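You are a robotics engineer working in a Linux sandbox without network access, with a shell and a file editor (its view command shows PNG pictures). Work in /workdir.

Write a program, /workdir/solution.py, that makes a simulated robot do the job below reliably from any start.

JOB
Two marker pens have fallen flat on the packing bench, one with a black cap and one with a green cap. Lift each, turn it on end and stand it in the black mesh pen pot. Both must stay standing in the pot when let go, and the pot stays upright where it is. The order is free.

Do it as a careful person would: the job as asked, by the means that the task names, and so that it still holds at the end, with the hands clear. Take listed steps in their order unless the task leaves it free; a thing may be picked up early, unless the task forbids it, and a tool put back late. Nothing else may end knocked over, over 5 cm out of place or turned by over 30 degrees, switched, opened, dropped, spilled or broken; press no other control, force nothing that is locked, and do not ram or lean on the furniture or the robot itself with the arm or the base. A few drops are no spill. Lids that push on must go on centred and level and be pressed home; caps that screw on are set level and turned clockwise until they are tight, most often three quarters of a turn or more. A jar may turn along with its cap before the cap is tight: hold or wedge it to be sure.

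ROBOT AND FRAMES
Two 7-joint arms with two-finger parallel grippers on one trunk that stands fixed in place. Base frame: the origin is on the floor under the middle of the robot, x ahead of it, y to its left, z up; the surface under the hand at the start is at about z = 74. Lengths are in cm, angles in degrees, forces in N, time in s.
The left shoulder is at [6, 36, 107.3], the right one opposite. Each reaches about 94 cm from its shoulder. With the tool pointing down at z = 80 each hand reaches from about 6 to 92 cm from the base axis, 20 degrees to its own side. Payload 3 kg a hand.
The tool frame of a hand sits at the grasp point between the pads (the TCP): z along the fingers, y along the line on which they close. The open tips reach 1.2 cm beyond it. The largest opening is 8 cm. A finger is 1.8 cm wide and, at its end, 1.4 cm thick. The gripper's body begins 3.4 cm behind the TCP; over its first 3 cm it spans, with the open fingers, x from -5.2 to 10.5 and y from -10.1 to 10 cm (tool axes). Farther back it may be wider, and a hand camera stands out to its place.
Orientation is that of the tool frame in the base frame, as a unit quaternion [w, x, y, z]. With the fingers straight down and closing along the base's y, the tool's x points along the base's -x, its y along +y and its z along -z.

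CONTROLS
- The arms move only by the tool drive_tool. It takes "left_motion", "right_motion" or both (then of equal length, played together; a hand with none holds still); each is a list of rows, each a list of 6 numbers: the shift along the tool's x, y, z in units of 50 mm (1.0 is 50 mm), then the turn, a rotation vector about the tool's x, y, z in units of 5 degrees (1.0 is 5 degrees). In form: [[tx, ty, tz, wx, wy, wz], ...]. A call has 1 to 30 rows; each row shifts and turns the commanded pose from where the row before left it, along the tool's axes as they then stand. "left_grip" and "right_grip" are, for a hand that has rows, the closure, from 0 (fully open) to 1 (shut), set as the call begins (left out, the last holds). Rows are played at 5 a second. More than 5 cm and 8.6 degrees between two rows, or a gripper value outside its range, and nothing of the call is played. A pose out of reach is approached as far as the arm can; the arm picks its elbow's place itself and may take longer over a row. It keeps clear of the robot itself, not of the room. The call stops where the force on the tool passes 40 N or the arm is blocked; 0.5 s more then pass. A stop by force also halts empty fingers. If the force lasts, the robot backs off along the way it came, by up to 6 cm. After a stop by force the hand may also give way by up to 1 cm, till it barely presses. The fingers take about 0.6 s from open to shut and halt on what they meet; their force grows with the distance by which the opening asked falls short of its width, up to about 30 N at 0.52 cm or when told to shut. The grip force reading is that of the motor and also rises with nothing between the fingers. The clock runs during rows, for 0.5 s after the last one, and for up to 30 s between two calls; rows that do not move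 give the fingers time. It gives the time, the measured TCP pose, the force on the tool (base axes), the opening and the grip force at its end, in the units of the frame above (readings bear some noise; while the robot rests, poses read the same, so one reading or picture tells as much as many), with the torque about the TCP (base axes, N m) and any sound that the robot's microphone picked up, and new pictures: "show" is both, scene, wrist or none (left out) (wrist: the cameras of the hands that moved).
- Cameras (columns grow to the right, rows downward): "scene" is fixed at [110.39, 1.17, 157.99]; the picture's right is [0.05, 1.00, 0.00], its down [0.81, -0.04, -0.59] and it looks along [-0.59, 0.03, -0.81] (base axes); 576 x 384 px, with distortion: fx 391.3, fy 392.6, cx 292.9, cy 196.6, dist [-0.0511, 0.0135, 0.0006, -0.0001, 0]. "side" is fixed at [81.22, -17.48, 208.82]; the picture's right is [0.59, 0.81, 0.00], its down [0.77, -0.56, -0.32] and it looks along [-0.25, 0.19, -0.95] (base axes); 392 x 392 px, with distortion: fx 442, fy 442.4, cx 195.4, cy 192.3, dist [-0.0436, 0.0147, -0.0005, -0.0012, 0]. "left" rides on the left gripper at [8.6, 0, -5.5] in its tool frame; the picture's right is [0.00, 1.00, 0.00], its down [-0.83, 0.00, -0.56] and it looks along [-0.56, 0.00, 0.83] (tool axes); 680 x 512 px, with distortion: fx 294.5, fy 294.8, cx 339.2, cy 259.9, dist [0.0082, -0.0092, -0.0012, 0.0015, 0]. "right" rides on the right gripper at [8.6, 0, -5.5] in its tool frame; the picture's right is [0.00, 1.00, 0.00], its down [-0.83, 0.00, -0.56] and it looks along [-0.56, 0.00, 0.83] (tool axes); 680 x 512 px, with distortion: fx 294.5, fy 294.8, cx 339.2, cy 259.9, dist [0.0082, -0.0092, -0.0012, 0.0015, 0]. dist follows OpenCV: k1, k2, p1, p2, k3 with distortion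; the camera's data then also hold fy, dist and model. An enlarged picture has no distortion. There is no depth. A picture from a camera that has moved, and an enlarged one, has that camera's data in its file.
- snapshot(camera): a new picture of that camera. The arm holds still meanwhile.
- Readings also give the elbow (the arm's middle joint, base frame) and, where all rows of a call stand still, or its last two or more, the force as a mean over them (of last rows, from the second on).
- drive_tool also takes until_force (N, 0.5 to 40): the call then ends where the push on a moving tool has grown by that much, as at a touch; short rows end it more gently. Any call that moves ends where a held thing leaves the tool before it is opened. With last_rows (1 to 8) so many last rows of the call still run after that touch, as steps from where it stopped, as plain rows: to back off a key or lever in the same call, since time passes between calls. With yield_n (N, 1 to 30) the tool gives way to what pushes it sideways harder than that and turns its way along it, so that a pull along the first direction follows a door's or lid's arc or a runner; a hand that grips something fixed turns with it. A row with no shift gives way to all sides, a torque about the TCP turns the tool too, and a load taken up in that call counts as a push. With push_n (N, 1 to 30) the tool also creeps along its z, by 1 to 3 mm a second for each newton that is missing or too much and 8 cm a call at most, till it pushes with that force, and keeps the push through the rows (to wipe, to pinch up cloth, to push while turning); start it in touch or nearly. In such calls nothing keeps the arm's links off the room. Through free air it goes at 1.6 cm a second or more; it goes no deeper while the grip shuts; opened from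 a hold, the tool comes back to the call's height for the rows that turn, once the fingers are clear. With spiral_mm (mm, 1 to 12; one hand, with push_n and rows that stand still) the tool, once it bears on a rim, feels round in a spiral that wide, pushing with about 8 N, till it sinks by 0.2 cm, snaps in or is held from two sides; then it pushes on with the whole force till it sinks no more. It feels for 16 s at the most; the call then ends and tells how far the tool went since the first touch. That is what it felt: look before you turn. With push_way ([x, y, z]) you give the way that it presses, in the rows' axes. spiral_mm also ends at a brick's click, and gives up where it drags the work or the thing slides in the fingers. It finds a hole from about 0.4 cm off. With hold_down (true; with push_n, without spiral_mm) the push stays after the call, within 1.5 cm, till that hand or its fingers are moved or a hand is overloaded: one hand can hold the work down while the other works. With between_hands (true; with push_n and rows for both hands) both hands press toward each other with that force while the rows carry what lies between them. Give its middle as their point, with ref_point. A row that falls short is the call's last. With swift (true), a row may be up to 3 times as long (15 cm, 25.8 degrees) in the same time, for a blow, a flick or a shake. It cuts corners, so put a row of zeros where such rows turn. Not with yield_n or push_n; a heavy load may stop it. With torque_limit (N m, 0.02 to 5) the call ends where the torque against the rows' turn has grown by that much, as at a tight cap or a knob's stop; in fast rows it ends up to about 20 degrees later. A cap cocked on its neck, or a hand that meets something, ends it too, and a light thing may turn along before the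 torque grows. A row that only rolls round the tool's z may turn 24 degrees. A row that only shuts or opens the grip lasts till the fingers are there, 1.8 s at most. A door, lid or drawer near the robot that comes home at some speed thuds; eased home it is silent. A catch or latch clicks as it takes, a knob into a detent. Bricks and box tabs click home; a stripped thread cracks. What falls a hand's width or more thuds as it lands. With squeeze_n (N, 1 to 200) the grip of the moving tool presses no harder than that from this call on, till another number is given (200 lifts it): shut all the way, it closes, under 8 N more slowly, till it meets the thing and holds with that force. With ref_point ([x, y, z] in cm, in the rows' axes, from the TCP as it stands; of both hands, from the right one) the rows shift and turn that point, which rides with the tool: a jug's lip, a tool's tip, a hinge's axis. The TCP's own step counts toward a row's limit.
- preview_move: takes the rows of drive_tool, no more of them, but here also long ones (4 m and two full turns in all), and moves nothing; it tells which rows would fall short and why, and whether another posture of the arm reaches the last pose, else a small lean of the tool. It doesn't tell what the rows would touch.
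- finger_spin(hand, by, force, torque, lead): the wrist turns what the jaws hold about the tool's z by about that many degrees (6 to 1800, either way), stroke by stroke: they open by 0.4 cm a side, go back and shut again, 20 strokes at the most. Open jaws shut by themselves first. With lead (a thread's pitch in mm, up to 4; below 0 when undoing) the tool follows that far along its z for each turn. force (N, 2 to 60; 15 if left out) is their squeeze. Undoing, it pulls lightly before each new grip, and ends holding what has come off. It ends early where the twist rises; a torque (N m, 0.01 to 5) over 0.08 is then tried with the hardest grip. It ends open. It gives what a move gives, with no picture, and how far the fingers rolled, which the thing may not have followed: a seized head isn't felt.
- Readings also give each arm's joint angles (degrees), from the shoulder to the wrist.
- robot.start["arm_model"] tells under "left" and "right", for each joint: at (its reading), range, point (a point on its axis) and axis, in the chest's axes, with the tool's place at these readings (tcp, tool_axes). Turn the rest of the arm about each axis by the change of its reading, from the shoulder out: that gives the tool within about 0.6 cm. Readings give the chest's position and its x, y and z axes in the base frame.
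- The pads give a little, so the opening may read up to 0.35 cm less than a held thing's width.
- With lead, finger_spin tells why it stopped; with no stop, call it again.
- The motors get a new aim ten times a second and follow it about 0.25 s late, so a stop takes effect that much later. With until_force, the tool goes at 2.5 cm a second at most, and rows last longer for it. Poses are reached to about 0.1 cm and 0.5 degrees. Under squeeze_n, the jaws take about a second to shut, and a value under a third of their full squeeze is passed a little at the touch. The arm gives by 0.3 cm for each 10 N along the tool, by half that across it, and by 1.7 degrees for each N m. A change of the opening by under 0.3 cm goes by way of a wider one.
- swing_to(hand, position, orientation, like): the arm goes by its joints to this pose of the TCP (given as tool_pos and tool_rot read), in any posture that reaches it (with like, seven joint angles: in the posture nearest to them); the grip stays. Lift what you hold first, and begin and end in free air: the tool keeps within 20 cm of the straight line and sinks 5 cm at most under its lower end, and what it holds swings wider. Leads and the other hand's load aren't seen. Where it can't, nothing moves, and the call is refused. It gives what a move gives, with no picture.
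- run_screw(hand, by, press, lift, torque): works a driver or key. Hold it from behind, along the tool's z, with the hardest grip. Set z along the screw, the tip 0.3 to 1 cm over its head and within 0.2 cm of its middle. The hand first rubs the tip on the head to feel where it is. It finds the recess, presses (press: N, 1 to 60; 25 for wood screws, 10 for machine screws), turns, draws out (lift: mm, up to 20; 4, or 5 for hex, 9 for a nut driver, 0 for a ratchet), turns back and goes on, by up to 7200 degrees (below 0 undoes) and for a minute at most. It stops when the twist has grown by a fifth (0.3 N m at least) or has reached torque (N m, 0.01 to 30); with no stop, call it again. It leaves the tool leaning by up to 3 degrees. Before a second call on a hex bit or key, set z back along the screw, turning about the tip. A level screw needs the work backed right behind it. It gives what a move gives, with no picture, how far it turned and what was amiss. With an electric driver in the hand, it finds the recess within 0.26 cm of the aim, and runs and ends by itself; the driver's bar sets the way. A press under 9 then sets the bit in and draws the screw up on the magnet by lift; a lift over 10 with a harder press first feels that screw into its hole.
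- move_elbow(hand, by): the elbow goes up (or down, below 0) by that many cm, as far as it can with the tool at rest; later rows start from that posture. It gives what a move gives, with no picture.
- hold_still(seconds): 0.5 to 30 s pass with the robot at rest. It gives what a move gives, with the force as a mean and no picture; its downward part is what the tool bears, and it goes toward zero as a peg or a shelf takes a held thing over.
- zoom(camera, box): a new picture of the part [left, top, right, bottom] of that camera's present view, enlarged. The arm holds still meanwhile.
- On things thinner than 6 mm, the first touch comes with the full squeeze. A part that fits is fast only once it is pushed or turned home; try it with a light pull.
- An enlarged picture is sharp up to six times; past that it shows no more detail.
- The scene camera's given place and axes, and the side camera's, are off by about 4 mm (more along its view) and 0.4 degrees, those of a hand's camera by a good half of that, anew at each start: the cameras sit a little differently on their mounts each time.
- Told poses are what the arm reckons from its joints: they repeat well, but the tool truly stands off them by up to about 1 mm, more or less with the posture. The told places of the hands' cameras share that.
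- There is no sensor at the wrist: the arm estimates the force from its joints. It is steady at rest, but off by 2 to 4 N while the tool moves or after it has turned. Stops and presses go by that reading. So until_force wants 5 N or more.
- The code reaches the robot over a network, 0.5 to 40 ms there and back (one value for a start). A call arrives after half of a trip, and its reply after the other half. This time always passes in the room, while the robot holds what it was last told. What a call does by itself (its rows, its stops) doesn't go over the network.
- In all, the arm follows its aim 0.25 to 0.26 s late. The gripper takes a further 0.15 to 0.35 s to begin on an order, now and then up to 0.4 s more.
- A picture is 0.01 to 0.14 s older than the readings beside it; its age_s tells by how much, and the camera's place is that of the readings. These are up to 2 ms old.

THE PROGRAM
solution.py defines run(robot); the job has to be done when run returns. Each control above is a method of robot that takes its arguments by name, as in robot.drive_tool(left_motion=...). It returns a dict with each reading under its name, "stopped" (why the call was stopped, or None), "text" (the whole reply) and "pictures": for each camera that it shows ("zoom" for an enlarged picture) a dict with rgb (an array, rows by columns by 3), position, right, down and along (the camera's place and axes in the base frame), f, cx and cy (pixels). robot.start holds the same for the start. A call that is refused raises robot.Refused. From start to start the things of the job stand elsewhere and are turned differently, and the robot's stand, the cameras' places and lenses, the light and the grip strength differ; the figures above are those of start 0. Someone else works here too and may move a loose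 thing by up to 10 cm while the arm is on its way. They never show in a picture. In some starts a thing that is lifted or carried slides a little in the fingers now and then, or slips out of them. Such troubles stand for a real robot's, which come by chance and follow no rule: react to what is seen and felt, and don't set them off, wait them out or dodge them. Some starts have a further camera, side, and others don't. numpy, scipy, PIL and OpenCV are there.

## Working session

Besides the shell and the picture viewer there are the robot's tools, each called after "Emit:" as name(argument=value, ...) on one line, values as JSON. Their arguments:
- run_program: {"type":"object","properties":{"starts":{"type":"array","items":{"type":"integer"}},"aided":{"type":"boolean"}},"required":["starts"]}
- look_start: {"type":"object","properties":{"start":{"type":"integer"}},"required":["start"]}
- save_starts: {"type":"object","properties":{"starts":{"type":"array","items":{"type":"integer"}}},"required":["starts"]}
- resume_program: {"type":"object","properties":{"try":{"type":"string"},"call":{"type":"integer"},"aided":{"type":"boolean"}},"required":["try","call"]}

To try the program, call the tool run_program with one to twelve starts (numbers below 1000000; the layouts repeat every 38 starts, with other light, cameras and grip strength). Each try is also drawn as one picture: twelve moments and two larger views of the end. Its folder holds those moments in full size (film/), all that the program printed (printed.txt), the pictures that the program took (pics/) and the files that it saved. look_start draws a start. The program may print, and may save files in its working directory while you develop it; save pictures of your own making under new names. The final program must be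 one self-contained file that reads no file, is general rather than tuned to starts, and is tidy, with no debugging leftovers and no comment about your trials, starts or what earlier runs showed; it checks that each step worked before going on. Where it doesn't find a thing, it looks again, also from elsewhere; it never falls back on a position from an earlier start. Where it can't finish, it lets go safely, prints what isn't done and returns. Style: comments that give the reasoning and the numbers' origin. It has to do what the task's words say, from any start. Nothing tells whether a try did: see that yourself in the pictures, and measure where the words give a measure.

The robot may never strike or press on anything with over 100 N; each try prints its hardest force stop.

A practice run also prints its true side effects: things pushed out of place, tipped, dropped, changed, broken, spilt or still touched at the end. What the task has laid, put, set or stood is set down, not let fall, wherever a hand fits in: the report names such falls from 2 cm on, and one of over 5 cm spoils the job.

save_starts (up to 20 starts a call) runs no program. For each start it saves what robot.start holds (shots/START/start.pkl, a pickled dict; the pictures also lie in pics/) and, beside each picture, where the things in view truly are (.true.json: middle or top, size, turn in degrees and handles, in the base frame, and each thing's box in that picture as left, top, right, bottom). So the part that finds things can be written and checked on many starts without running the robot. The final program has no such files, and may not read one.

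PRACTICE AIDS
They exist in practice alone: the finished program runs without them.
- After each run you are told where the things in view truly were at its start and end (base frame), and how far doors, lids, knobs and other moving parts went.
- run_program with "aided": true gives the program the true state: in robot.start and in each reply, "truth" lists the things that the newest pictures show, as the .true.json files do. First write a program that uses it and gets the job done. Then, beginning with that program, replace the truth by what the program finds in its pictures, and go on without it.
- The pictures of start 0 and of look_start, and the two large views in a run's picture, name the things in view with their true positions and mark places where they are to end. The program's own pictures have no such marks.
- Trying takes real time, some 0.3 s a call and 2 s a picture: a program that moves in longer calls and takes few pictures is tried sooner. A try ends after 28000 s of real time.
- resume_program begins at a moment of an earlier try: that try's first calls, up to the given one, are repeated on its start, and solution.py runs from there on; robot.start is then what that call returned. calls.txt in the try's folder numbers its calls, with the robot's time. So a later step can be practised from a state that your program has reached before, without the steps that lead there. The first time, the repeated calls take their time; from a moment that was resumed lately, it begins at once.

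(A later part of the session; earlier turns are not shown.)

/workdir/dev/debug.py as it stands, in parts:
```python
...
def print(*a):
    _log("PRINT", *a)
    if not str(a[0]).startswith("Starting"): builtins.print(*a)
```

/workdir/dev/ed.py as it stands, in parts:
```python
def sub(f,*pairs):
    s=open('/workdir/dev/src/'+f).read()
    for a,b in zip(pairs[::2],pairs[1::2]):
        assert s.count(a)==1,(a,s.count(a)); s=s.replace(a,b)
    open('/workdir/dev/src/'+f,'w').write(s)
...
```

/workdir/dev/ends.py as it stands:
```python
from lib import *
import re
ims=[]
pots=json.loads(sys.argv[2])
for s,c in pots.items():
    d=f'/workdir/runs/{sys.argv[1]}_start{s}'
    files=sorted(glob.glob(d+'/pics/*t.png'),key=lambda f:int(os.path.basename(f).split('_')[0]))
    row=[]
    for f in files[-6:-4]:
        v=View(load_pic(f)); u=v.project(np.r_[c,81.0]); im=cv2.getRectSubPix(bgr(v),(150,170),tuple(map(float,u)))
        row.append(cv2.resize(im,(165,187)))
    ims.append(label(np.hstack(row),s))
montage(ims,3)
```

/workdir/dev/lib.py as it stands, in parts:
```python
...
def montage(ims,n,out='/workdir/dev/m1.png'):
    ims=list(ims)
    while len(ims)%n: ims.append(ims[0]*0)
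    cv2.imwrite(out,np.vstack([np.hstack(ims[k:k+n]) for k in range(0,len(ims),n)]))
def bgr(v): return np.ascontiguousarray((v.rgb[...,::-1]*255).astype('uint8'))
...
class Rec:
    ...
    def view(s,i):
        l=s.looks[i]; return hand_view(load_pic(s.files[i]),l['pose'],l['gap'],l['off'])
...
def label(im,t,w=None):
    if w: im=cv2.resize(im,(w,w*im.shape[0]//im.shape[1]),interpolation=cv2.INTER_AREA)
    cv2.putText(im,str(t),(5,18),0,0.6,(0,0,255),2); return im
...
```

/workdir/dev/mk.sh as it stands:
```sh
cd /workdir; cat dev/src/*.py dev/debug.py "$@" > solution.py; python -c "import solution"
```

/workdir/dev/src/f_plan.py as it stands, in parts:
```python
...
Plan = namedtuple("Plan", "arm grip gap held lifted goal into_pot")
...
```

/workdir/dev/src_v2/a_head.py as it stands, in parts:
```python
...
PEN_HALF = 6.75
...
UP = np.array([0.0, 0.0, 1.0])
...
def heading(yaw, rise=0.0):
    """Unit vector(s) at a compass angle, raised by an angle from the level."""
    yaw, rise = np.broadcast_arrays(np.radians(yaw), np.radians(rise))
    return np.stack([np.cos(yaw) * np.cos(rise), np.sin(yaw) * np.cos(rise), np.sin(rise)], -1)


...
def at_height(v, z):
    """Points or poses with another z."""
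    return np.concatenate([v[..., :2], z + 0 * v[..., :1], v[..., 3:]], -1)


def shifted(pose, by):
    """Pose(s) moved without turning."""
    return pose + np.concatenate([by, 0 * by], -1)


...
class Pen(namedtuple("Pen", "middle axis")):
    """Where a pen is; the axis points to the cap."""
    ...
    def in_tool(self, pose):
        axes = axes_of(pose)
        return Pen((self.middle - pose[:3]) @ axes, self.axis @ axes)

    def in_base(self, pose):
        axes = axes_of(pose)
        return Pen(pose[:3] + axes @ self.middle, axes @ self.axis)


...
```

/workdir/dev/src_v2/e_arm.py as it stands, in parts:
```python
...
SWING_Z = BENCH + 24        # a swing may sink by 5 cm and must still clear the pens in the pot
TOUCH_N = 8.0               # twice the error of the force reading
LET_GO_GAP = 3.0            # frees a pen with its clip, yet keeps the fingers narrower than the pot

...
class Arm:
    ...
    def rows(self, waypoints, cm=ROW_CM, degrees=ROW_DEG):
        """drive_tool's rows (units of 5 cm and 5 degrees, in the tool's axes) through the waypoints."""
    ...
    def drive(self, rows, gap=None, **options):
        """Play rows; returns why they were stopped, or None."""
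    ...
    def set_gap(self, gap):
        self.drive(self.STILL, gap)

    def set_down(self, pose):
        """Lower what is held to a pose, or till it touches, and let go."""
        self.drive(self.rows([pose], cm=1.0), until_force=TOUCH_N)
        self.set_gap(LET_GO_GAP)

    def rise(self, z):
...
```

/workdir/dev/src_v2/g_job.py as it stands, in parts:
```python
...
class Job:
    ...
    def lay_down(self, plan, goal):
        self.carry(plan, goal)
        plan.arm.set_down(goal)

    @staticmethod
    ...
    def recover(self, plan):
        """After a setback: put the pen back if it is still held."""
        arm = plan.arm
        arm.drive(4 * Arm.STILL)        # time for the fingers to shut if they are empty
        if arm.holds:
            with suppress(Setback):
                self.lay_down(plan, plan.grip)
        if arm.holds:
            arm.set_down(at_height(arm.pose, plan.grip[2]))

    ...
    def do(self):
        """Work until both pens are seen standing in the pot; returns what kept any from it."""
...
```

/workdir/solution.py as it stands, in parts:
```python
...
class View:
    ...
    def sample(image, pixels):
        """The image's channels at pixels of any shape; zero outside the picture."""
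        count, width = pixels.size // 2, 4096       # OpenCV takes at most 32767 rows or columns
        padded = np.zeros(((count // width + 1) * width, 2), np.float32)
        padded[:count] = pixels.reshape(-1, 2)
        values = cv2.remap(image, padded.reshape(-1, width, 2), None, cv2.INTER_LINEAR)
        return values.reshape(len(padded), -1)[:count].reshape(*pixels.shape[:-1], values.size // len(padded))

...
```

```bash
cd /workdir; python dev/brief.py '033*' | cut -c1-230; grep -n -E "PRINT|survey ->|fit_pen |held thing|> survey" runs/033_start16117/log.txt | sed -E 's/greenPen\([^)]*\)//; s/pen\[.*//' | cut -c1-190 | sed -n '12,50p'
```

```text
033_start16117 s s s R s L slip@carry s R slip@carry s R touch@lay [lay: the pen is not to be seen in the fingers] s s s s [! find Impasse('the pen is nowhere to be seen')] s s s [! find Impasse('the pen is nowhere to be seen')] s
033_start132578 s s s R slip@carry s R s L s OK
033_start139356 s s s R s R s OK
033_start313944 s s s R(-33,4.3) slip@carry s L(-42,4.2) slip@carry s s L slip@carry s s L s R s OK
033_start318940 s s s R s L s OK
033_start469468 s s s L moved s L(-33,4.6) slip@carry s L(-33,8.0) s R slip@INSERT s s s L(-33,8.0) s OK
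033_start733275 s s s R s L-relay(-33,4.3) s L-relay(-33,4.3) moved s NOPLAN SLIDE s L-relay(16,4.3) s R s OK
033_start799391 s s s R moved s s R s L s OK
033_start830301 s s s R moved s s R s L-relay(16,4.3) s L-relay(16,4.3) s R s OK
033_start897825 s s s R slip@carry s R s L slip@carry s L slip@carry s L slip@carry s L slip@carry s L s OK
033_start971111 s s s R s L-relay(-16,4.3) s R s OK
033_start979215 s s s R(-33,4.6) s L slip@carry s L slip@carry s L s OK
28:  30.0     fit_pen  -> (Pen([ 59.99 -12.69  73.84] yaw-114 rise-7), 0.34) [0.2s] green pen_p
29:  30.0     fit_pen  -> (Pen([ 66.02 -35.11  76.81] yaw50 rise-2), 0.57) [0.2s] black pen_p
30:  30.0     fit_pen  -> (Pen([ 66.5  -38.76  76.21] yaw75 rise4), 0.63) [0.2s] black pen_p
31:  30.0     fit_pen  -> (Pen([ 66.9  -38.76  75.88] yaw57 rise6), 0.56) [0.2s] black pen_p
32:  30.0   survey -> None [2.0s] #1 pot [84.48 -2.83]  standing [] || mar[50.2, 12.7, 74.9]y-105t0 mar[55.3, -21.0, 74.9]y62t0 
34:  30.0   > survey [50.25 12.67] black
41:  41.1     fit_pen  -> (Pen([50.29 12.66 74.94] yaw-105 rise1), 1.02) [0.3s] black pen_p
42:  41.1     fit_pen  -> (Pen([51.36 16.55 74.87] yaw76 rise-1), 0.61) [0.2s] black pen_p
43:  41.1     fit_pen  -> (Pen([36.1  20.21 74.68] yaw-99 rise-1), 0.39) [0.2s] black pen_p
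44:  41.1   survey -> None [1.5s] #2 pot [84.48 -2.83]  blackPen([50.3  12.65 74.9 ] yaw-105 rise0) standing [] || mar[50.2, 12.7, 74.9]y-105t0 mar[55.3, -21.0, 74.9]y62t0
52:  51.2     fit_pen  -> (Pen([ 55.18 -20.86  74.9 ] yaw64 rise0), 0.96) [0.1s] green pen_p
55:  54.9     fit_pen  -> (Pen([ 55.24 -20.93  74.9 ] yaw63 rise0), 0.94) [0.1s] green pen_p
58:  57.5     fit_pen  -> (Pen([ 55.23 -21.    74.9 ] yaw62 rise0), 0.85) [0.1s] green pen_p
71:  72.2   > survey [84.48 -2.83] green
81:  87.0     fit_pen  -> (Pen([93.02  1.82 76.09] yaw41 rise6), 0.38) [0.3s] green pen_p
82:  87.0     fit_pen  -> (Pen([96.2   7.79 73.86] yaw12 rise3), 0.28) [0.3s] green pen_p
83:  87.0     fit_pen  -> (Pen([96.95  3.35 75.08] yaw51 rise-3), 0.23) [0.3s] green pen_p
84:  87.0     fit_pen  -> (Pen([86.33 -1.98 81.2 ] yaw32 rise77), 0.90) [0.5s] green stand
85:  87.0     fit_pen  -> (Pen([86.37 -1.95 81.17] yaw33 rise77), 0.90) [0.4s] green stand
86:  87.0     fit_pen  -> (Pen([85.3  -2.53 81.63] yaw30 rise61), 0.74) [0.4s] green stand
87:  87.0     fit_pen  -> (Pen([77.59 -3.87 74.4 ] yaw24 rise7), 0.53) [0.3s] black pen_p
88:  87.0     fit_pen  -> (Pen([88.45  3.8  74.9 ] yaw-142 rise-0), 0.56) [0.3s] black pen_p
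89:  87.0     fit_pen  -> (Pen([79.34 -7.02 73.93] yaw26 rise7), 0.48) [0.3s] black pen_p
90:  87.0     fit_pen  -> (Pen([84.47 -2.9  80.9 ] yaw-145 rise-62), 0.42) [0.5s] black stand
91:  87.0     fit_pen  -> (Pen([85.03 -2.28 80.7 ] yaw32 rise67), 0.37) [0.3s] black stand
92:  87.0     fit_pen  -> (Pen([83.29 -3.13 80.63] yaw11 rise-73), 0.36) [0.3s] black stand
93:  87.0   survey -> None [6.8s] #3 pot [84.48 -2.84]  blackPen([50.3  12.65 74.9 ] yaw-105 rise0) standing ['green'] || mar[50.2, 12.7, 74.9]y-105t0 mar[86.2, -2.1, 81.1]y32t77 
101: 102.3     fit_pen  -> (Pen([50.31 12.63 74.9 ] yaw-106 rise0), 0.99) [0.1s] black pen_p
104: 106.0     fit_pen  -> (Pen([50.3  12.61 74.9 ] yaw-105 rise0), 1.03) [0.1s] black pen_p
107: 108.7     fit_pen  -> (Pen([50.34 12.64 74.9 ] yaw-105 rise0), 0.96) [0.1s] black pen_p
110: 115.2       . drive l 21 [71.22, -3.87, 100.62] q [37, 31, -6, 94, 7, 30, -7] gap 0.0 22.8 F [-2.4, -3.2, 2.1] stopped in row 21 (left hand): the held thing left the tool; the commanded
111: 115.2   ! stand_up Setback('stopped in row 21 (left hand): the held thing left the tool')
114: 116.5 ! move_pen Setback('stopped in row 21 (left hand): the held thing left the tool')
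115: 116.5 PRINT Starting again on the black pen: stopped in row 21 (left hand): the held thing left the tool
117: 116.5   > survey [70.52 -3.1 ] black
125: 128.1     fit_pen  -> (Pen([68.68 -2.9  74.92] yaw-67 rise0), 1.02) [0.2s] black pen_p
126: 128.1     fit_pen  -> (Pen([77.55 -4.61 74.77] yaw17 rise7), 0.66) [0.2s] black pen_p
127: 128.1     fit_pen  -> (Pen([77.87 -5.55 74.59] yaw26 rise9), 0.70) [0.2s] black pen_p
128: 128.1   survey -> None [1.6s] #4 pot [84.48 -2.84]  blackPen([68.68 -2.89 74.9 ] yaw-67 rise0) standing ['green'] || mar[68.5, -2.9, 74.9]y-66t18 mar[86.2, -2.1, 81.1]y32t77 
```

View /workdir/runs/033_start16117/film.png

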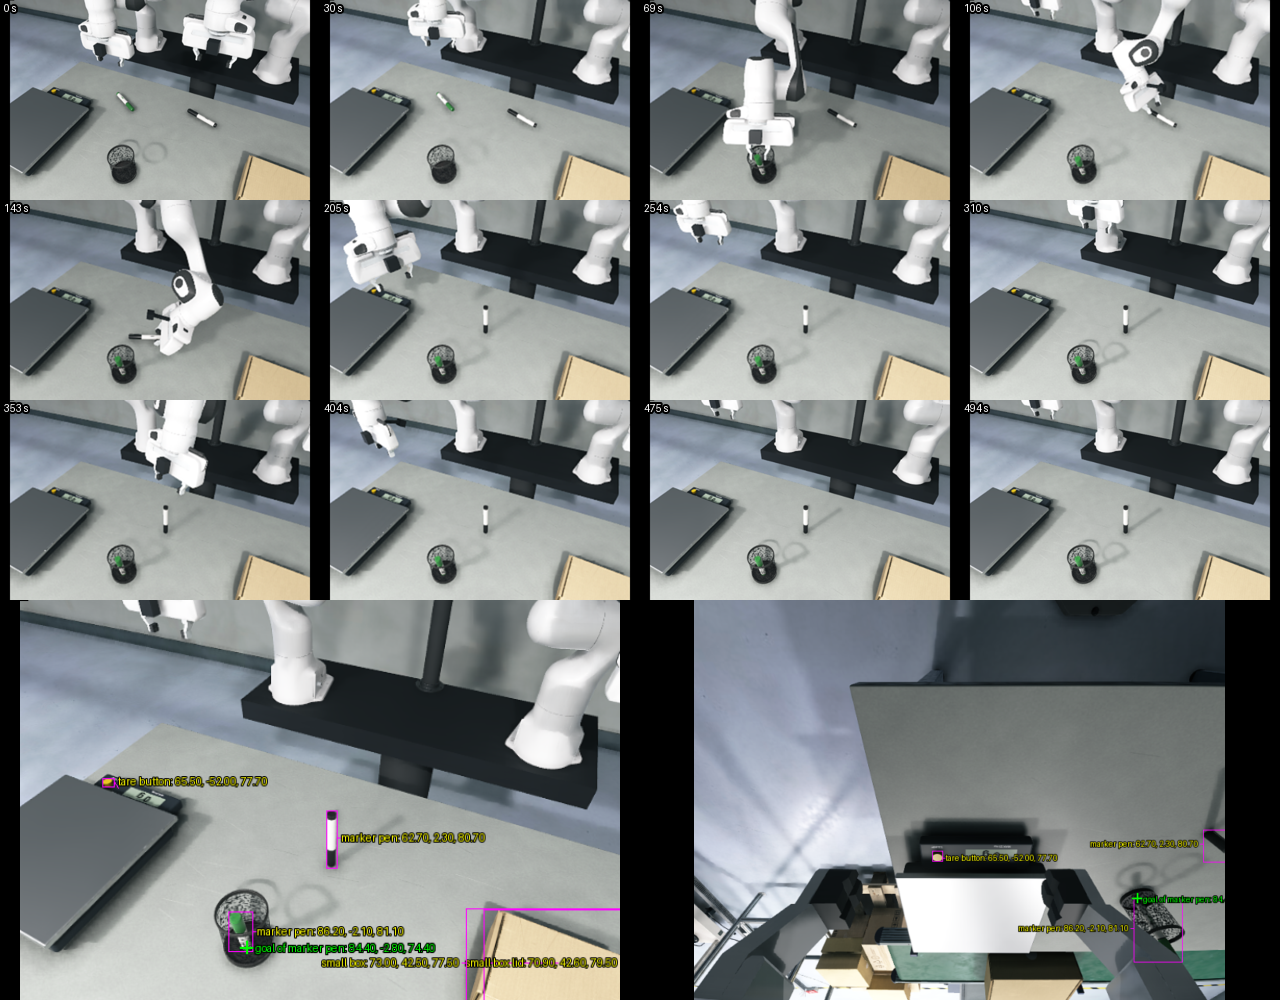

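```bash
cd /workdir; n=$(grep -n "not to be seen" runs/033_start16117/log.txt | head -1 | cut -d: -f1); sed -n "$((n-7)),$((n+28))p" runs/033_start16117/log.txt | sed -E 's/ q \[[^]]*\]//; s/pen\[.*//' | cut -c1-200; cd dev; cat > /tmp/v.py <<'EOF'
from lib import *
r=Rec('033_start16117'); i=[k for k,l in enumerate(r.looks) if l['by']=='stand_up'][-1]
montage([label(bgr(r.view(k)),k,340) for k in (i,i+1,i+2,i+4)],4)
EOF
PYTHONPATH=. python /tmp/v.py
```

```text
 171.8       look 40 mar[65.3, -3.2, 74.8]y-63t54 mar[86.2, -2.1, 81.1]y32t77 
 171.8     fit_pen  -> (Pen([65.42 -3.07 74.9 ] yaw-63 rise0), 0.87) [0.1s] black pen_p
 173.6       . drive r 1 [63.44, 0.8, 75.62] gap 1.6 33.0 F [-1.8, -0.7, 2.0]  
 173.6   > stand_up 
 178.8       . drive r 23 [72.87, -0.19, 100.55] gap 1.56 32.5 F [-5.4, -3.7, -2.1]  
 178.8       look 41 mar[79.7, 2.7, 99.7]y22t127 mar[86.2, -2.1, 81.1]y32t77 
 178.8     fit_held_pen  -> (Pen([-5.99 -0.03  5.34] yaw180 rise46), 0.55) [0.3s] 
 178.8   ! stand_up Setback('the pen is not to be seen in the fingers')
 178.8   > recover 
 180.4       . drive r 4 [72.88, -0.22, 100.54] gap 1.56 32.7 F [-5.5, -3.6, -2.1]  
 180.4     > lay_down 
 184.5         . drive r 18 [63.53, 0.67, 95.54] gap 1.56 33.2 F [-1.0, -1.5, 1.4]  
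 188.4         . drive r 20 [63.61, 0.61, 88.24] gap 1.56 32.8 F [-1.4, 0.7, -0.2] stopped in row 9 (right hand): the force on the tool changed by as much as was asked; the commanded pose now lies on 
 189.3         . drive r 1 [63.62, 0.61, 88.23] gap 3.04 0.0 F [-0.6, 0.9, -0.6]  
 189.3 ! move_pen Setback('the pen is not to be seen in the fingers')
 189.3 PRINT Starting again on the black pen: the pen is not to be seen in the fingers
 189.3 > find black
 189.3   > survey [65.53 -3.24] black
 190.4       . drive r 3 [63.55, 0.56, 97.93] gap 3.04 0.2 F [-1.5, -0.3, -1.3]  
 193.0       . swing r 0 [55.87, -5.64, 100.94] gap 3.04 0.1 F [-4.2, -0.2, -3.6]  
 194.3       . drive r 1 [55.87, -5.62, 100.93] gap 7.96 0.0 F [-4.3, -1.0, -3.1]  
 195.9       . drive r 5 [65.48, -11.51, 101.03] gap 7.96 0.1 F [-5.4, -1.2, -3.8]  
 197.7       . drive r 6 [61.7, 4.07, 101.03] gap 7.96 0.1 F [-4.2, 0.0, -4.2]  
 199.0       . drive r 4 [61.64, -4.24, 101.02] gap 7.96 0.1 F [-4.2, -0.8, -3.8]  
 199.0     fit_pen  -> (Pen([77.26 -3.68 74.52] yaw28 rise3), 0.48) [0.3s] black pen_p
 199.0     fit_pen  -> (Pen([77.26 -3.68 74.51] yaw28 rise3), 0.48) [0.2s] black pen_p
 199.0     fit_pen  -> (Pen([79.06 -7.01 74.68] yaw17 rise26), 0.52) [0.2s] black pen_p
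 199.0     fit_pen  -> (Pen([80.58  0.64 86.88] yaw-101 rise-70), 0.58) [0.2s] black pen_p
 199.0     fit_pen  -> (Pen([82.7  -4.98 85.45] yaw171 rise-60), 0.64) [0.2s] black pen_p
 199.0     fit_pen  -> (Pen([82.21 -3.12 83.1 ] yaw178 rise3), 0.74) [0.2s] black pen_p
 199.0   survey -> None [3.6s] #6 pot [84.48 -2.84] greenPen([86.37 -1.95 81.17] yaw33 rise77) standing ['green'] || mar[62.7, 2.3, 80.7]y59t90 mar[86.2, -2.1, 81.1]y32t77 
 199.0   > survey [84.47 -2.79] black
 205.1       . swing r 0 [76.84, -21.62, 101.0] gap 7.96 0.0 F [-2.2, -0.3, -3.3]  
 205.8       . drive r 1 [76.83, -21.57, 101.02] gap 7.96 0.0 F [-2.0, -0.3, -3.2]  
 209.0       . drive r 13 [66.14, 5.57, 101.09] gap 7.96 0.1 F [-8.2, -0.3, -4.1]  
 210.7       . drive r 6 [63.43, -5.75, 101.0] gap 7.96 0.0 F [-5.3, -1.4, -2.9]  Traceback (most recent call last):
  File "/tmp/v.py", line 1, in <module>
    from lib import *
  File "/workdir/dev/lib.py", line 3, in <module>
    exec(compile(''.join(open(f).read() for f in sorted(glob.glob(_d+'/src/*.py'))),'/workdir/dev/all.py','exec'))
    ~~~~^^^^^^^^^^^^^^^^^^^^^^^^^^^^^^^^^^^^^^^^^^^^^^^^^^^^^^^^^^^^^^^^^^^^^^^^^^^^^^^^^^^^^^^^^^^^^^^^^^^^^^^^^^
  File "/workdir/dev/all.py", line 23, in <module>
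    import cv2
ModuleNotFoundError: No module named 'cv2'
```

View /workdir/dev/m1.png

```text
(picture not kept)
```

```bash
cd /workdir/dev; cp /tmp/v.py v_.py; python v_.py
```

```text
(no output)
```

View /workdir/dev/m1.png

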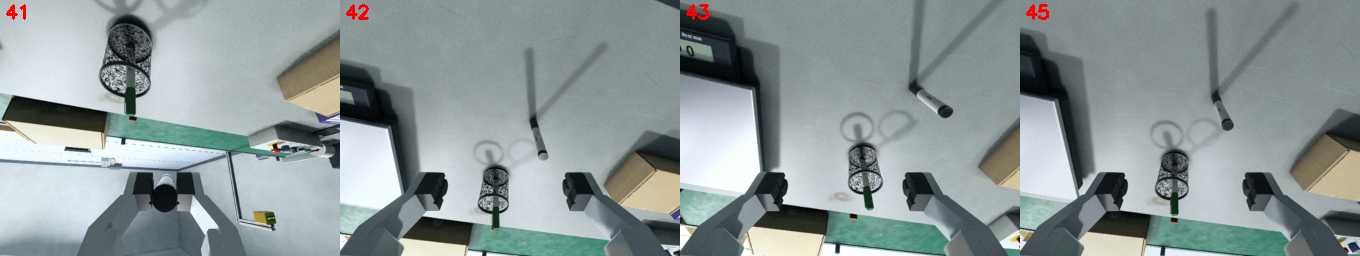

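```bash
cd /workdir/dev; cat > e_.py <<'EOF'
from ed import *
sub('e_arm.py','''    def set_down(self, pose):
        """Lower what is held to a pose, or till it touches, and let go."""
        self.drive(self.rows([pose], cm=1.0), until_force=TOUCH_N)
        self.set_gap(LET_GO_GAP)
''','''    def lower(self, pose):
        """Down to a pose, or till what is held touches."""
        self.drive(self.rows([pose], cm=1.0), until_force=TOUCH_N)

    def lay_flat(self, pose):
        """Lower the held pen to the bench and let go."""
        self.lower(pose)
        if self.pose[2] > pose[2] + PEN_HALF / 2:
            # So early a touch means that the pen has swung in the fingers and meets the
            # bench end on. Brought down at a slant instead, it folds flat between the pads.
            pose = pose - np.copysign(1, pose[4]) * np.r_[-PEN_HALF * heading(pose[3]), 0, SLANT, 0]
            self.drive(self.rows(at_height(np.array([self.pose, pose]), SWING_Z)))
            self.lower(pose)
        self.set_gap(LET_GO_GAP)
''','''LET_GO_GAP = 3.0 ''','''SLANT = 42.0                # flat enough for a pen's end to glide on the bench, while the palm still clears it
LET_GO_GAP = 3.0 ''')
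sub('g_job.py','plan.arm.set_down(goal)','plan.arm.lay_flat(goal)','        arm.set_down(goal)\n','        arm.lower(goal)\n        arm.set_gap(LET_GO_GAP)\n','arm.set_down(at_height','arm.lay_flat(at_height')
EOF
python e_.py; cat mkres.sh x_resume.py; grep -n -E " 18[0-9]\.| 17[89]\." ../runs/033_start16117/calls.txt | cut -c1-120
```

```text
cd /workdir; python -c "
import zlib,base64,sys
print('_START=',repr(base64.b64encode(zlib.compress(open('shots/$1/start.pkl','rb').read()))))" > dev/x_start.py; sh dev/mk.sh dev/x_start.py dev/x_resume.py
_init = Job.__init__
def _init2(self, robot):
    now = robot.start; robot.start = pickle.loads(__import__('zlib').decompress(__import__('base64').b64decode(_START)))
    _init(self, robot)
    for arm in self.arms: arm.readings = now
Job.__init__ = _init2
116:116 178.8 s drive_tool
117:117 178.8 s snapshot
118:118 180.4 s drive_tool
119:119 184.5 s drive_tool
120:120 188.4 s drive_tool
121:121 189.3 s drive_tool
```

Emit:
save_starts(starts=[16117])

```text
shots/16117: start.pkl, pics/000_scene.true.json, pics/000_right.true.json, pics/000_left.true.json, pics/000_side.true.json
```

```bash
cd /workdir; grep "plan_move" runs/033_start16117/log.txt | tail -1 | cut -c1-200
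```

```text
 157.0   plan_move  -> Plan(right [ 63.56   0.68  75.69 116.47 -42.     0.  ] gap4.3 pot=True [82.09 -3.86 85.76 22.9  47.    0.  ]) [3.4s] 
```

```bash
cd /workdir; sh dev/mkres.sh 16117; cat > dev/x_rec.py <<'EOF'

def _run(robot):
    job=Job(robot); arm=job.arms[1]; job.leads['pot']=[np.array([84.48,-2.84])]
    grip=np.array([63.56,0.68,75.69,116.47,-42,0]); pen=Pen(np.array([65.42,-3.07,74.9]),heading(-63.))
    plan=Plan(arm,grip,4.3,pen.in_tool(grip),shifted(grip,3*UP),grip,True)
    job.recover(plan)
    print(robot.snapshot(camera='scene')['truth'])
    job.leads['black']=[plan.held.in_base(arm.pose).middle[:2]]
    print(job.do())
EOF
sh dev/mk.sh dev/x_start.py dev/x_resume.py dev/x_rec.py
```

```text
(no output)
```

Emit:
resume_program(try="033_start16117", call=116, aided=true)

```text
start 16117: the program ran to its end; ended at 290 s after 70 calls; force stops 0; side effects: none; picture: runs/035_start16117/film.png
truly, at the start (base frame, cm): marker pen middle [50.2, 12.7, 74.9], turned -105.0 degrees; pot of pens top [84.4, -2.8, 74.4], turned -169.0 degrees; marker pen middle [55.3, -21.0, 74.9], turned 62.0 degrees; tare button middle [65.5, -52.0, 77.7], slid to -0.0 (shut 0.0, open 0.3); pen pot middle [84.4, -2.8, 78.9], turned -169.0 degrees; parcel scale middle [81.8, -44.5, 77.0], turned -90.0 degrees; small box lid middle [70.9, 42.6, 79.5], turned to -0.0 degrees (shut 0.0, open 125.0); small box middle [73.0, 42.5, 77.5], turned -92.0 degrees
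truly, at the end (base frame, cm): marker pen middle [82.6, -3.6, 81.1], turned 146.0 degrees; pot of pens top [84.4, -2.8, 74.4], turned -169.0 degrees; marker pen middle [86.2, -2.1, 81.1], turned 32.0 degrees; pen pot middle [84.4, -2.8, 78.9], turned -169.0 degrees; small box lid middle [70.9, 42.6, 79.5], turned to -0.0 degrees (shut 0.0, open 125.0); parcel scale middle [81.8, -44.5, 77.0], turned -90.0 degrees; relay box middle [69.0, 61.0, 76.0], turned -82.0 degrees; small box middle [73.0, 42.5, 77.5], turned -92.0 degrees
truly, parts that move: tare button slides from 0 (shut) to 3 (open) mm: -0 at the start, -0 to -0 on the way, -0 at the end; small box lid turns from 0 (shut) to 125 (open) degrees: -0 at the start, -0 to -0 on the way, -0 at the end
[{'name': 'marker pen', 'centre': [63.2, 1.0, 75.0], 'size': [13.5, 2.0, 1.8], 'yaw': 116.0, 'tilt': 126, 'foot_top_z': [73.5, 76.4]}, {'name': 'pot of pens', 'top': [84.4, -2.8, 74.4], 'size': [5.5, 5.5], 'yaw': -169.0}, {'name': 'marker pen', 'centre': [86.2, -2.1, 81.1], 'size': [13.5, 2.0, 1.8], 'yaw': 32.0, 'tilt': 77, 'foot_top_z': [74.3, 88.0]}, {'name': 'pen pot', 'centre': [84.4, -2.8, 78.9], 'size': [8.0, 8.0, 9.8], 'yaw': -169.0, 'tilt': 0, 'foot_top_z': [74.0, 83.8]}, {'name': 'small box lid', 'centre': [70.9, 42.6, 79.5], 'handles': [[65.5, 42.8, 77.1]], 'moves': 'turns', 'axis': [0.03, 1.0, 0.0], 'pivot': [80.3, 42.2, 80.7], 'now': -0.0, 'shut_open': [0.0, 125.0]}, {'name': 'relay box', 'centre': [69.0, 61.0, 76.0], 'size': [7.0, 5.0, 4.0], 'yaw': -82.0, 'tilt': 0, 'foot_top_z': [74.0, 78.0]}, {'name': 'parcel scale', 'centre': [81.8, -44.5, 77.0], 'size': [32.0, 38.5, 6.0], 'yaw': -90.0, 'tilt': 0, 'foot_top_z': [74.0, 80.0]}, {'name': 'small box', 'centre': [73.0, 42.5, 77.5], 'size': [20.0, 14.9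, 7.0], 'yaw': -92.0, 'tilt': 0, 'foot_top_z': [74.0, 81.0]}]
{}
```

```bash
cd /workdir; d=$(ls -d runs/034*); echo $d; head -14 $d/log.txt | sed -E 's/ q \[[^]]*\]//' | cut -c1-190
```

```text
ls: cannot access 'runs/034*': No such file or directory
head: cannot open '/log.txt' for reading: No such file or directory
```

```bash
cd /workdir; head -11 runs/035_start16117/log.txt | sed -E 's/ q \[[^]]*\]//' | cut -c1-150; cat dev/src/*.py > solution.py; python -c "import solution"; awk 'length>120{print FNR": "length}' solution.py; grep -n "set_down" solution.py; grep -n -i -E "truth|debug|pickle|open\(|start [0-9]|trial|TODO" solution.py; cp solution.py dev/final_v3.py; python -c "
import random
r=random.sample(range(1000,999999),12); print(r); print([x%38 for x in r])"
```

```text
   0.0 > recover 
 182.6     . drive r 4 [72.92, -0.22, 100.54] gap 1.56 33.0 F [-5.6, -3.4, -2.0]  
 182.6   > lay_down 
 186.7       . drive r 18 [63.51, 0.62, 95.32] gap 1.56 32.7 F [-0.8, -0.6, 0.8]  
 190.6       . drive r 20 [63.59, 0.65, 88.24] gap 1.56 32.2 F [-0.7, -1.1, -0.3] stopped in row 9 (right hand): the force on the tool changed by as m
 192.9       . drive r 9 [66.51, -5.25, 98.06] gap 1.56 33.0 F [-0.6, -0.5, -0.4]  
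 202.4       . drive r 23 [66.6, -5.53, 75.66] gap 1.56 33.0 F [0.7, -0.7, 0.9]  
 203.3       . drive r 1 [66.59, -5.53, 75.66] gap 2.96 0.1 F [0.6, -0.4, 0.4]  
 203.3 PRINT [{'name': 'marker pen', 'centre': [63.2, 1.0, 75.0], 'size': [13.5, 2.0, 1.8], 'yaw': 116.0, 'tilt': 126, 'foot_top_z': [73.5, 76.4]}, {'
 203.3 > find pot
 203.3   > survey [84.48 -2.84] pot
981:def pose_in_open(arm, grip, held, site, goal):
1061:        lifted = pose_in_open(arm, grip, held, site, goal)
[335714, 893007, 906530, 795953, 950430, 589464, 870245, 603976, 705157, 979979, 686702, 187541]
[22, 7, 2, 5, 12, 8, 7, 4, 29, 35, 4, 11]
```

Emit:
run_program(starts=[335714,893007,906530,795953,950430,589464,870245,603976,705157,979979,686702,187541])

```text
start 335714: the program ran to its end; ended at 248 s after 155 calls; force stops 0; side effects: none; picture: runs/036_start335714/film.png
truly, at the start (base frame, cm): marker pen middle [85.5, 17.4, 74.9], turned 101.0 degrees; pot of pens top [89.6, -15.1, 74.4], turned -175.0 degrees; marker pen middle [70.4, 6.0, 74.9], turned -83.0 degrees; pen pot middle [89.6, -15.1, 78.9], turned -175.0 degrees; tare button middle [70.5, -57.0, 77.7], slid to -0.0 (shut 0.0, open 0.3)
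truly, at the end (base frame, cm): marker pen middle [87.6, -16.3, 81.1], turned 17.0 degrees; pot of pens top [89.6, -15.1, 74.4], turned -175.0 degrees; marker pen middle [91.6, -14.7, 81.1], turned -6.0 degrees; tare button middle [70.5, -57.0, 77.7], slid to -0.0 (shut 0.0, open 0.3); small box lid middle [75.9, 57.6, 79.5], turned to -0.0 degrees (shut 0.0, open 125.0)
truly, parts that move: tare button slides from 0 (shut) to 3 (open) mm: -0 at the start, -0 to -0 on the way, -0 at the end; small box lid turns from 0 (shut) to 125 (open) degrees: -0 at the start, -0 to -0 on the way, -0 at the end
Starting again on the green pen: the pen is no longer where it was
Both pens stand in the pot.

start 893007: the program ran to its end; ended at 273 s after 174 calls; force stops 0; side effects: none; picture: runs/036_start893007/film.png
truly, at the start (base frame, cm): marker pen middle [56.4, 39.8, 74.9], turned -19.0 degrees; pot of pens top [78.2, 25.0, 74.4], turned -68.0 degrees; marker pen middle [85.3, -20.7, 74.9], turned 66.0 degrees; pen pot middle [78.2, 25.0, 78.9], turned -68.0 degrees
truly, at the end (base frame, cm): marker pen middle [76.1, 25.6, 81.1], turned -4.0 degrees; pot of pens top [78.2, 25.0, 74.4], turned -68.0 degrees; marker pen middle [80.1, 24.7, 81.1], turned -8.0 degrees; tare button middle [70.5, -52.0, 77.7], slid to -0.0 (shut 0.0, open 0.3)
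truly, parts that move: tare button slides from 0 (shut) to 3 (open) mm: -0 at the start, -0 to -0 on the way, -0 at the end; small box lid turns from 0 (shut) to 125 (open) degrees: -0 at the start, -0 to -0 on the way, -0 at the end
Starting again on the green pen: the fingers missed the pen
Both pens stand in the pot.

start 906530: the program ran to its end; ended at 393 s after 267 calls; force stops 0; side effects: none; picture: runs/036_start906530/film.png
truly, at the start (base frame, cm): marker pen middle [74.9, 36.5, 74.9], turned 40.0 degrees; pot of pens top [86.9, -8.9, 74.4], turned 50.0 degrees; marker pen middle [51.0, -7.1, 74.9], turned -17.0 degrees; pen pot middle [86.9, -8.9, 78.9], turned 50.0 degrees; small box lid middle [70.9, 57.6, 79.5], turned to -0.0 degrees (shut 0.0, open 125.0)
truly, at the end (base frame, cm): marker pen middle [86.0, -6.9, 81.1], turned 4.0 degrees; pot of pens top [86.9, -8.9, 74.4], turned 50.0 degrees; marker pen middle [87.2, -9.0, 81.1], turned -35.0 degrees; tare button middle [65.5, -57.0, 77.7], slid to -0.0 (shut 0.0, open 0.3); small box lid middle [70.9, 57.6, 79.5], turned to -0.0 degrees (shut 0.0, open 125.0); small box middle [73.0, 57.5, 77.5], turned -92.0 degrees
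truly, parts that move: small box lid turns from 0 (shut) to 125 (open) degrees: -0 at the start, -0 to -0 on the way, -0 at the end; tare button slides from 0 (shut) to 3 (open) mm: -0 at the start, -0 to -0 on the way, -0 at the end; emergency stop slides from 0 (shut) to 8 (open) mm: 0 at the start, 0 to 0 on the way, 0 at the end; belt speed dial turns from 0 (shut) to 90 (open) degrees: 45 at the start, 45 to 45 on the way, 45 at the end
Starting again on the green pen: the pen is no longer where it was
Starting again on the green pen: stopped in row 7 (right hand): the held thing left the tool
Starting again on the green pen: stopped in row 10 (right hand): the held thing left the tool
Starting again on the green pen: stopped in row 7 (right hand): the held thing left the tool
Starting again on the green pen: stopped in row 10 (right hand): the held thing left the tool
Starting again on the green pen: stopped in row 11 (right hand): the held thing left the tool
Starting again on the green pen: stopped in row 13 (right hand): the held thing left the tool
Starting again on the black pen: stopped in row 21 (left hand): the held thing left the tool
Both pens stand in the pot.

start 795953: the program ran to its end; ended at 149 s after 95 calls; force stops 0; side effects: none; picture: runs/036_start795953/film.png
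truly, at the start (base frame, cm): marker pen middle [50.2, 12.7, 74.9], turned -105.0 degrees; pot of pens top [84.4, -2.8, 74.4], turned -169.0 degrees; marker pen middle [55.3, -21.0, 74.9], turned 62.0 degrees; small box lid middle [70.9, 42.6, 79.5], turned to -0.0 degrees (shut 0.0, open 125.0); tare button middle [65.5, -52.0, 77.7], slid to -0.0 (shut 0.0, open 0.3); pen pot middle [84.4, -2.8, 78.9], turned -169.0 degrees; small box middle [73.1, 42.5, 77.5], turned -92.0 degrees; parcel scale middle [81.7, -44.5, 77.0], turned -90.0 degrees
truly, at the end (base frame, cm): marker pen middle [82.1, -2.7, 81.1], turned -23.0 degrees; pot of pens top [84.4, -2.8, 74.4], turned -169.0 degrees; marker pen middle [86.2, -2.1, 81.1], turned 30.0 degrees; tare button middle [65.5, -52.0, 77.7], slid to -0.0 (shut 0.0, open 0.3); small box lid middle [70.9, 42.6, 79.5], turned to -0.0 degrees (shut 0.0, open 125.0); relay box middle [69.0, 61.0, 76.0], turned -82.0 degrees; small box middle [73.1, 42.5, 77.5], turned -92.0 degrees
truly, parts that move: small box lid turns from 0 (shut) to 125 (open) degrees: -0 at the start, -0 to -0 on the way, -0 at the end; tare button slides from 0 (shut) to 3 (open) mm: -0 at the start, -0 to -0 on the way, -0 at the end
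Both pens stand in the pot.

start 950430: the program ran to its end; ended at 150 s after 95 calls; force stops 0; side effects: none; picture: runs/036_start950430/film.png
truly, at the start (base frame, cm): marker pen middle [66.9, 16.1, 74.9], turned -160.0 degrees; pot of pens top [84.8, -2.6, 74.4], turned 70.0 degrees; marker pen middle [49.2, -14.2, 74.9], turned -110.0 degrees; small box lid middle [70.9, 46.1, 79.5], turned to -0.0 degrees (shut 0.0, open 125.0); small box middle [73.0, 46.0, 77.5], turned -92.0 degrees; tare button middle [65.5, -52.0, 77.7], slid to -0.0 (shut 0.0, open 0.3)
truly, at the end (base frame, cm): marker pen middle [82.6, -2.6, 81.1], turned -21.0 degrees; pot of pens top [84.8, -2.6, 74.4], turned 70.0 degrees; marker pen middle [86.7, -1.7, 81.1], turned -158.0 degrees; tare button middle [65.5, -52.0, 77.7], slid to -0.0 (shut 0.0, open 0.3); small box lid middle [70.9, 46.1, 79.5], turned to -0.0 degrees (shut 0.0, open 125.0); small box middle [73.0, 46.0, 77.5], turned -92.0 degrees; relay box middle [69.0, 64.5, 76.0], turned -82.0 degrees
truly, parts that move: small box lid turns from 0 (shut) to 125 (open) degrees: -0 at the start, -0 to -0 on the way, -0 at the end; tare button slides from 0 (shut) to 3 (open) mm: -0 at the start, -0 to -0 on the way, -0 at the end
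Both pens stand in the pot.

start 589464: the program ran to its end; ended at 235 s after 149 calls; force stops 0; side effects: none; picture: runs/036_start589464/film.png
truly, at the start (base frame, cm): marker pen middle [61.6, 28.8, 74.9], turned -75.0 degrees; pot of pens top [69.3, -17.9, 74.4], turned -52.0 degrees; marker pen middle [56.7, -31.0, 74.9], turned -137.0 degrees; pen pot middle [69.3, -17.9, 78.9], turned -52.0 degrees; small box lid middle [75.9, 52.6, 79.5], turned to -0.0 degrees (shut 0.0, open 125.0); tare button middle [70.5, -62.0, 77.7], slid to -0.0 (shut 0.0, open 0.3)
truly, at the end (base frame, cm): marker pen middle [67.0, -17.2, 81.1], turned -37.0 degrees; pot of pens top [69.3, -17.9, 74.4], turned -52.0 degrees; marker pen middle [71.2, -17.2, 81.1], turned -165.0 degrees; tare button middle [70.5, -62.0, 77.7], slid to -0.0 (shut 0.0, open 0.3); small box lid middle [75.9, 52.6, 79.5], turned to -0.0 degrees (shut 0.0, open 125.0)
truly, parts that move: small box lid turns from 0 (shut) to 125 (open) degrees: -0 at the start, -0 to -0 on the way, -0 at the end; tare button slides from 0 (shut) to 3 (open) mm: -0 at the start, -0 to -0 on the way, -0 at the end
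Starting again on the green pen: stopped in row 7 (right hand): the held thing left the tool
Both pens stand in the pot.

start 870245: the program ran to its end; ended at 204 s after 127 calls; force stops 0; side effects: none; picture: runs/036_start870245/film.png
truly, at the start (base frame, cm): marker pen middle [56.4, 39.8, 74.9], turned -19.0 degrees; pot of pens top [78.2, 25.0, 74.4], turned -68.0 degrees; marker pen middle [85.3, -20.7, 74.9], turned 66.0 degrees; pen pot middle [78.2, 25.0, 78.9], turned -68.0 degrees; small box lid middle [75.9, 62.6, 79.5], turned to -0.0 degrees (shut 0.0, open 125.0); small box middle [78.1, 62.5, 77.5], turned -92.0 degrees
truly, at the end (base frame, cm): marker pen middle [76.0, 25.5, 81.1], turned -5.0 degrees; pot of pens top [78.2, 25.0, 74.4], turned -68.0 degrees; marker pen middle [80.3, 24.8, 81.1], turned 179.0 degrees; tare button middle [70.5, -52.0, 77.7], slid to -0.0 (shut 0.0, open 0.3)
truly, parts that move: small box lid turns from 0 (shut) to 125 (open) degrees: -0 at the start, -0 to -0 on the way, -0 at the end; tare button slides from 0 (shut) to 3 (open) mm: -0 at the start, -0 to -0 on the way, -0 at the end
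Both pens stand in the pot.

start 603976: the program ran to its end; ended at 154 s after 94 calls; force stops 0; side effects: none; picture: runs/036_start603976/film.png
truly, at the start (base frame, cm): marker pen middle [74.7, 8.3, 74.9], turned 164.0 degrees; pot of pens top [68.6, -18.4, 74.4], turned -164.0 degrees; marker pen middle [54.2, -28.0, 74.9], turned -116.0 degrees; pen pot middle [68.6, -18.4, 78.9], turned -164.0 degrees; tare button middle [65.5, -57.0, 77.7], slid to -0.0 (shut 0.0, open 0.3); parcel scale middle [81.8, -49.5, 77.0], turned -90.0 degrees
truly, at the end (base frame, cm): marker pen middle [67.0, -19.9, 81.1], turned 45.0 degrees; pot of pens top [68.6, -18.4, 74.4], turned -164.0 degrees; marker pen middle [70.6, -17.9, 81.1], turned 16.0 degrees; tare button middle [65.5, -57.0, 77.7], slid to -0.0 (shut 0.0, open 0.3)
truly, parts that move: tare button slides from 0 (shut) to 3 (open) mm: -0 at the start, -0 to -0 on the way, -0 at the end; small box lid turns from 0 (shut) to 125 (open) degrees: -0 at the start, -0 to -0 on the way, -0 at the end
Both pens stand in the pot.

start 705157: the program ran to its end; ended at 211 s after 113 calls; force stops 0; side effects: none; picture: runs/036_start705157/film.png
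truly, at the start (base frame, cm): marker pen middle [62.5, 36.6, 74.9], turned -27.0 degrees; pot of pens top [78.3, 22.0, 74.4], turned -63.0 degrees; marker pen middle [87.1, -28.5, 74.9], turned -179.0 degrees; pen pot middle [78.3, 22.0, 78.9], turned -63.0 degrees; small box lid middle [75.9, 57.6, 79.5], turned to -0.0 degrees (shut 0.0, open 125.0)
truly, at the end (base frame, cm): marker pen middle [78.1, 24.4, 81.1], turned -56.0 degrees; pot of pens top [78.3, 22.0, 74.4], turned -63.0 degrees; marker pen middle [78.4, 21.7, 81.1], turned 43.0 degrees; tare button middle [70.5, -57.0, 77.7], slid to -0.0 (shut 0.0, open 0.3); small box lid middle [75.9, 57.6, 79.5], turned to -0.0 degrees (shut 0.0, open 125.0)
truly, parts that move: small box lid turns from 0 (shut) to 125 (open) degrees: -0 at the start, -0 to -0 on the way, -0 at the end; tare button slides from 0 (shut) to 3 (open) mm: -0 at the start, -0 to -0 on the way, -0 at the end
Both pens stand in the pot.

start 979979: the program ran to its end; ended at 200 s after 126 calls; force stops 0; side effects: none; picture: runs/036_start979979/film.png
truly, at the start (base frame, cm): marker pen middle [73.5, 0.8, 74.9], turned -174.0 degrees; pot of pens top [90.5, 7.4, 74.4], turned -120.0 degrees; marker pen middle [81.9, -19.2, 74.9], turned 51.0 degrees; pen pot middle [90.5, 7.4, 78.9], turned -120.0 degrees; small box lid middle [75.9, 52.6, 79.5], turned to -0.0 degrees (shut 0.0, open 125.0); small box middle [78.0, 52.5, 77.5], turned -92.0 degrees
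truly, at the end (base frame, cm): marker pen middle [91.3, 6.9, 81.1], turned -15.0 degrees; pot of pens top [90.5, 7.4, 74.4], turned -120.0 degrees; marker pen middle [88.5, 7.9, 81.1], turned -15.0 degrees; tare button middle [70.5, -62.0, 77.7], slid to -0.0 (shut 0.0, open 0.3); small box lid middle [75.9, 52.6, 79.5], turned to -0.0 degrees (shut 0.0, open 125.0)
truly, parts that move: small box lid turns from 0 (shut) to 125 (open) degrees: -0 at the start, -0 to -0 on the way, -0 at the end; tare button slides from 0 (shut) to 3 (open) mm: -0 at the start, -0 to -0 on the way, -0 at the end; emergency stop slides from 0 (shut) to 8 (open) mm: 0 at the start, 0 to 0 on the way, 0 at the end
Both pens stand in the pot.

start 686702: the program ran to its end; ended at 181 s after 119 calls; force stops 0; side effects: none; picture: runs/036_start686702/film.png
truly, at the start (base frame, cm): marker pen middle [74.7, 8.3, 74.9], turned 164.0 degrees; pot of pens top [68.6, -18.4, 74.4], turned -164.0 degrees; marker pen middle [54.2, -28.0, 74.9], turned -116.0 degrees; pen pot middle [68.6, -18.4, 78.9], turned -164.0 degrees; small box lid middle [70.9, 57.6, 79.5], turned to -0.0 degrees (shut 0.0, open 125.0); tare button middle [65.5, -57.0, 77.7], slid to -0.0 (shut 0.0, open 0.3); small box middle [73.1, 57.5, 77.5], turned -92.0 degrees; relay box middle [69.0, 76.0, 76.0], turned -82.0 degrees
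truly, at the end (base frame, cm): marker pen middle [67.0, -19.9, 81.1], turned 43.0 degrees; pot of pens top [68.6, -18.4, 74.4], turned -164.0 degrees; marker pen middle [70.7, -17.7, 81.1], turned -164.0 degrees; tare button middle [65.5, -57.0, 77.7], slid to -0.0 (shut 0.0, open 0.3); small box lid middle [70.9, 57.6, 79.5], turned to -0.0 degrees (shut 0.0, open 125.0); small box middle [73.1, 57.5, 77.5], turned -92.0 degrees
truly, parts that move: small box lid turns from 0 (shut) to 125 (open) degrees: -0 at the start, -0 to -0 on the way, -0 at the end; tare button slides from 0 (shut) to 3 (open) mm: -0 at the start, -0 to -0 on the way, -0 at the end
Starting again on the green pen: the pen is no longer where it was
Both pens stand in the pot.

start 187541: the program ran to its end; ended at 140 s after 91 calls; force stops 0; side effects: none; picture: runs/036_start187541/film.png
truly, at the start (base frame, cm): marker pen middle [69.1, -4.2, 74.9], turned 124.0 degrees; pot of pens top [61.8, -19.6, 74.4], turned -168.0 degrees; marker pen middle [54.3, -61.4, 74.9], turned 112.0 degrees; pen pot middle [61.8, -19.6, 78.9], turned -168.0 degrees; tare button middle [65.5, -62.0, 77.7], slid to -0.0 (shut 0.0, open 0.3); small box lid middle [70.9, 35.8, 79.5], turned to -0.0 degrees (shut 0.0, open 125.0)
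truly, at the end (base frame, cm): marker pen middle [63.4, -18.4, 81.1], turned 41.0 degrees; pot of pens top [61.8, -19.6, 74.4], turned -168.0 degrees; marker pen middle [61.9, -21.8, 81.1], turned 71.0 degrees; tare button middle [65.5, -62.0, 77.7], slid to -0.0 (shut 0.0, open 0.3); relay box middle [69.0, 54.2, 76.0], turned -82.0 degrees; small box lid middle [70.9, 35.8, 79.5], turned to -0.0 degrees (shut 0.0, open 125.0); sensor box middle [67.5, 67.2, 75.5], turned -96.0 degrees; pen pot middle [61.8, -19.6, 78.9], turned -168.0 degrees; small box middle [73.1, 35.7, 77.5], turned -92.0 degrees
truly, parts that move: tare button slides from 0 (shut) to 3 (open) mm: -0 at the start, -0 to -0 on the way, -0 at the end; small box lid turns from 0 (shut) to 125 (open) degrees: -0 at the start, -0 to -0 on the way, -0 at the end
Both pens stand in the pot.
```

```bash
cd /workdir/dev; python ends.py 036 '{"335714":[89.6,-15.1],"893007":[78.2,25.0],"906530":[86.9,-8.9],"795953":[84.4,-2.8],"950430":[84.8,-2.6],"589464":[69.3,-17.9],"870245":[78.2,25.0],"603976":[68.6,-18.4],"705157":[78.3,22.0],"979979":[90.5,7.4],"686702":[68.6,-18.4],"187541":[61.8,-19.6]}'; cd ..; cmp solution.py runs/036_start187541/solution.py && echo same; tail -12 solution.py
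```

```text
same
                for colour in COLOURS if colour not in self.standing()}


def run(robot):
    job = Job(robot)
    undone = job.do()
    for arm in job.arms:
        arm.park()
    for colour, reason in undone.items():
        print(f"Not done: the {colour} pen does not stand in the pot; {reason}.")
    if not undone:
        print("Both pens stand in the pot.")
```

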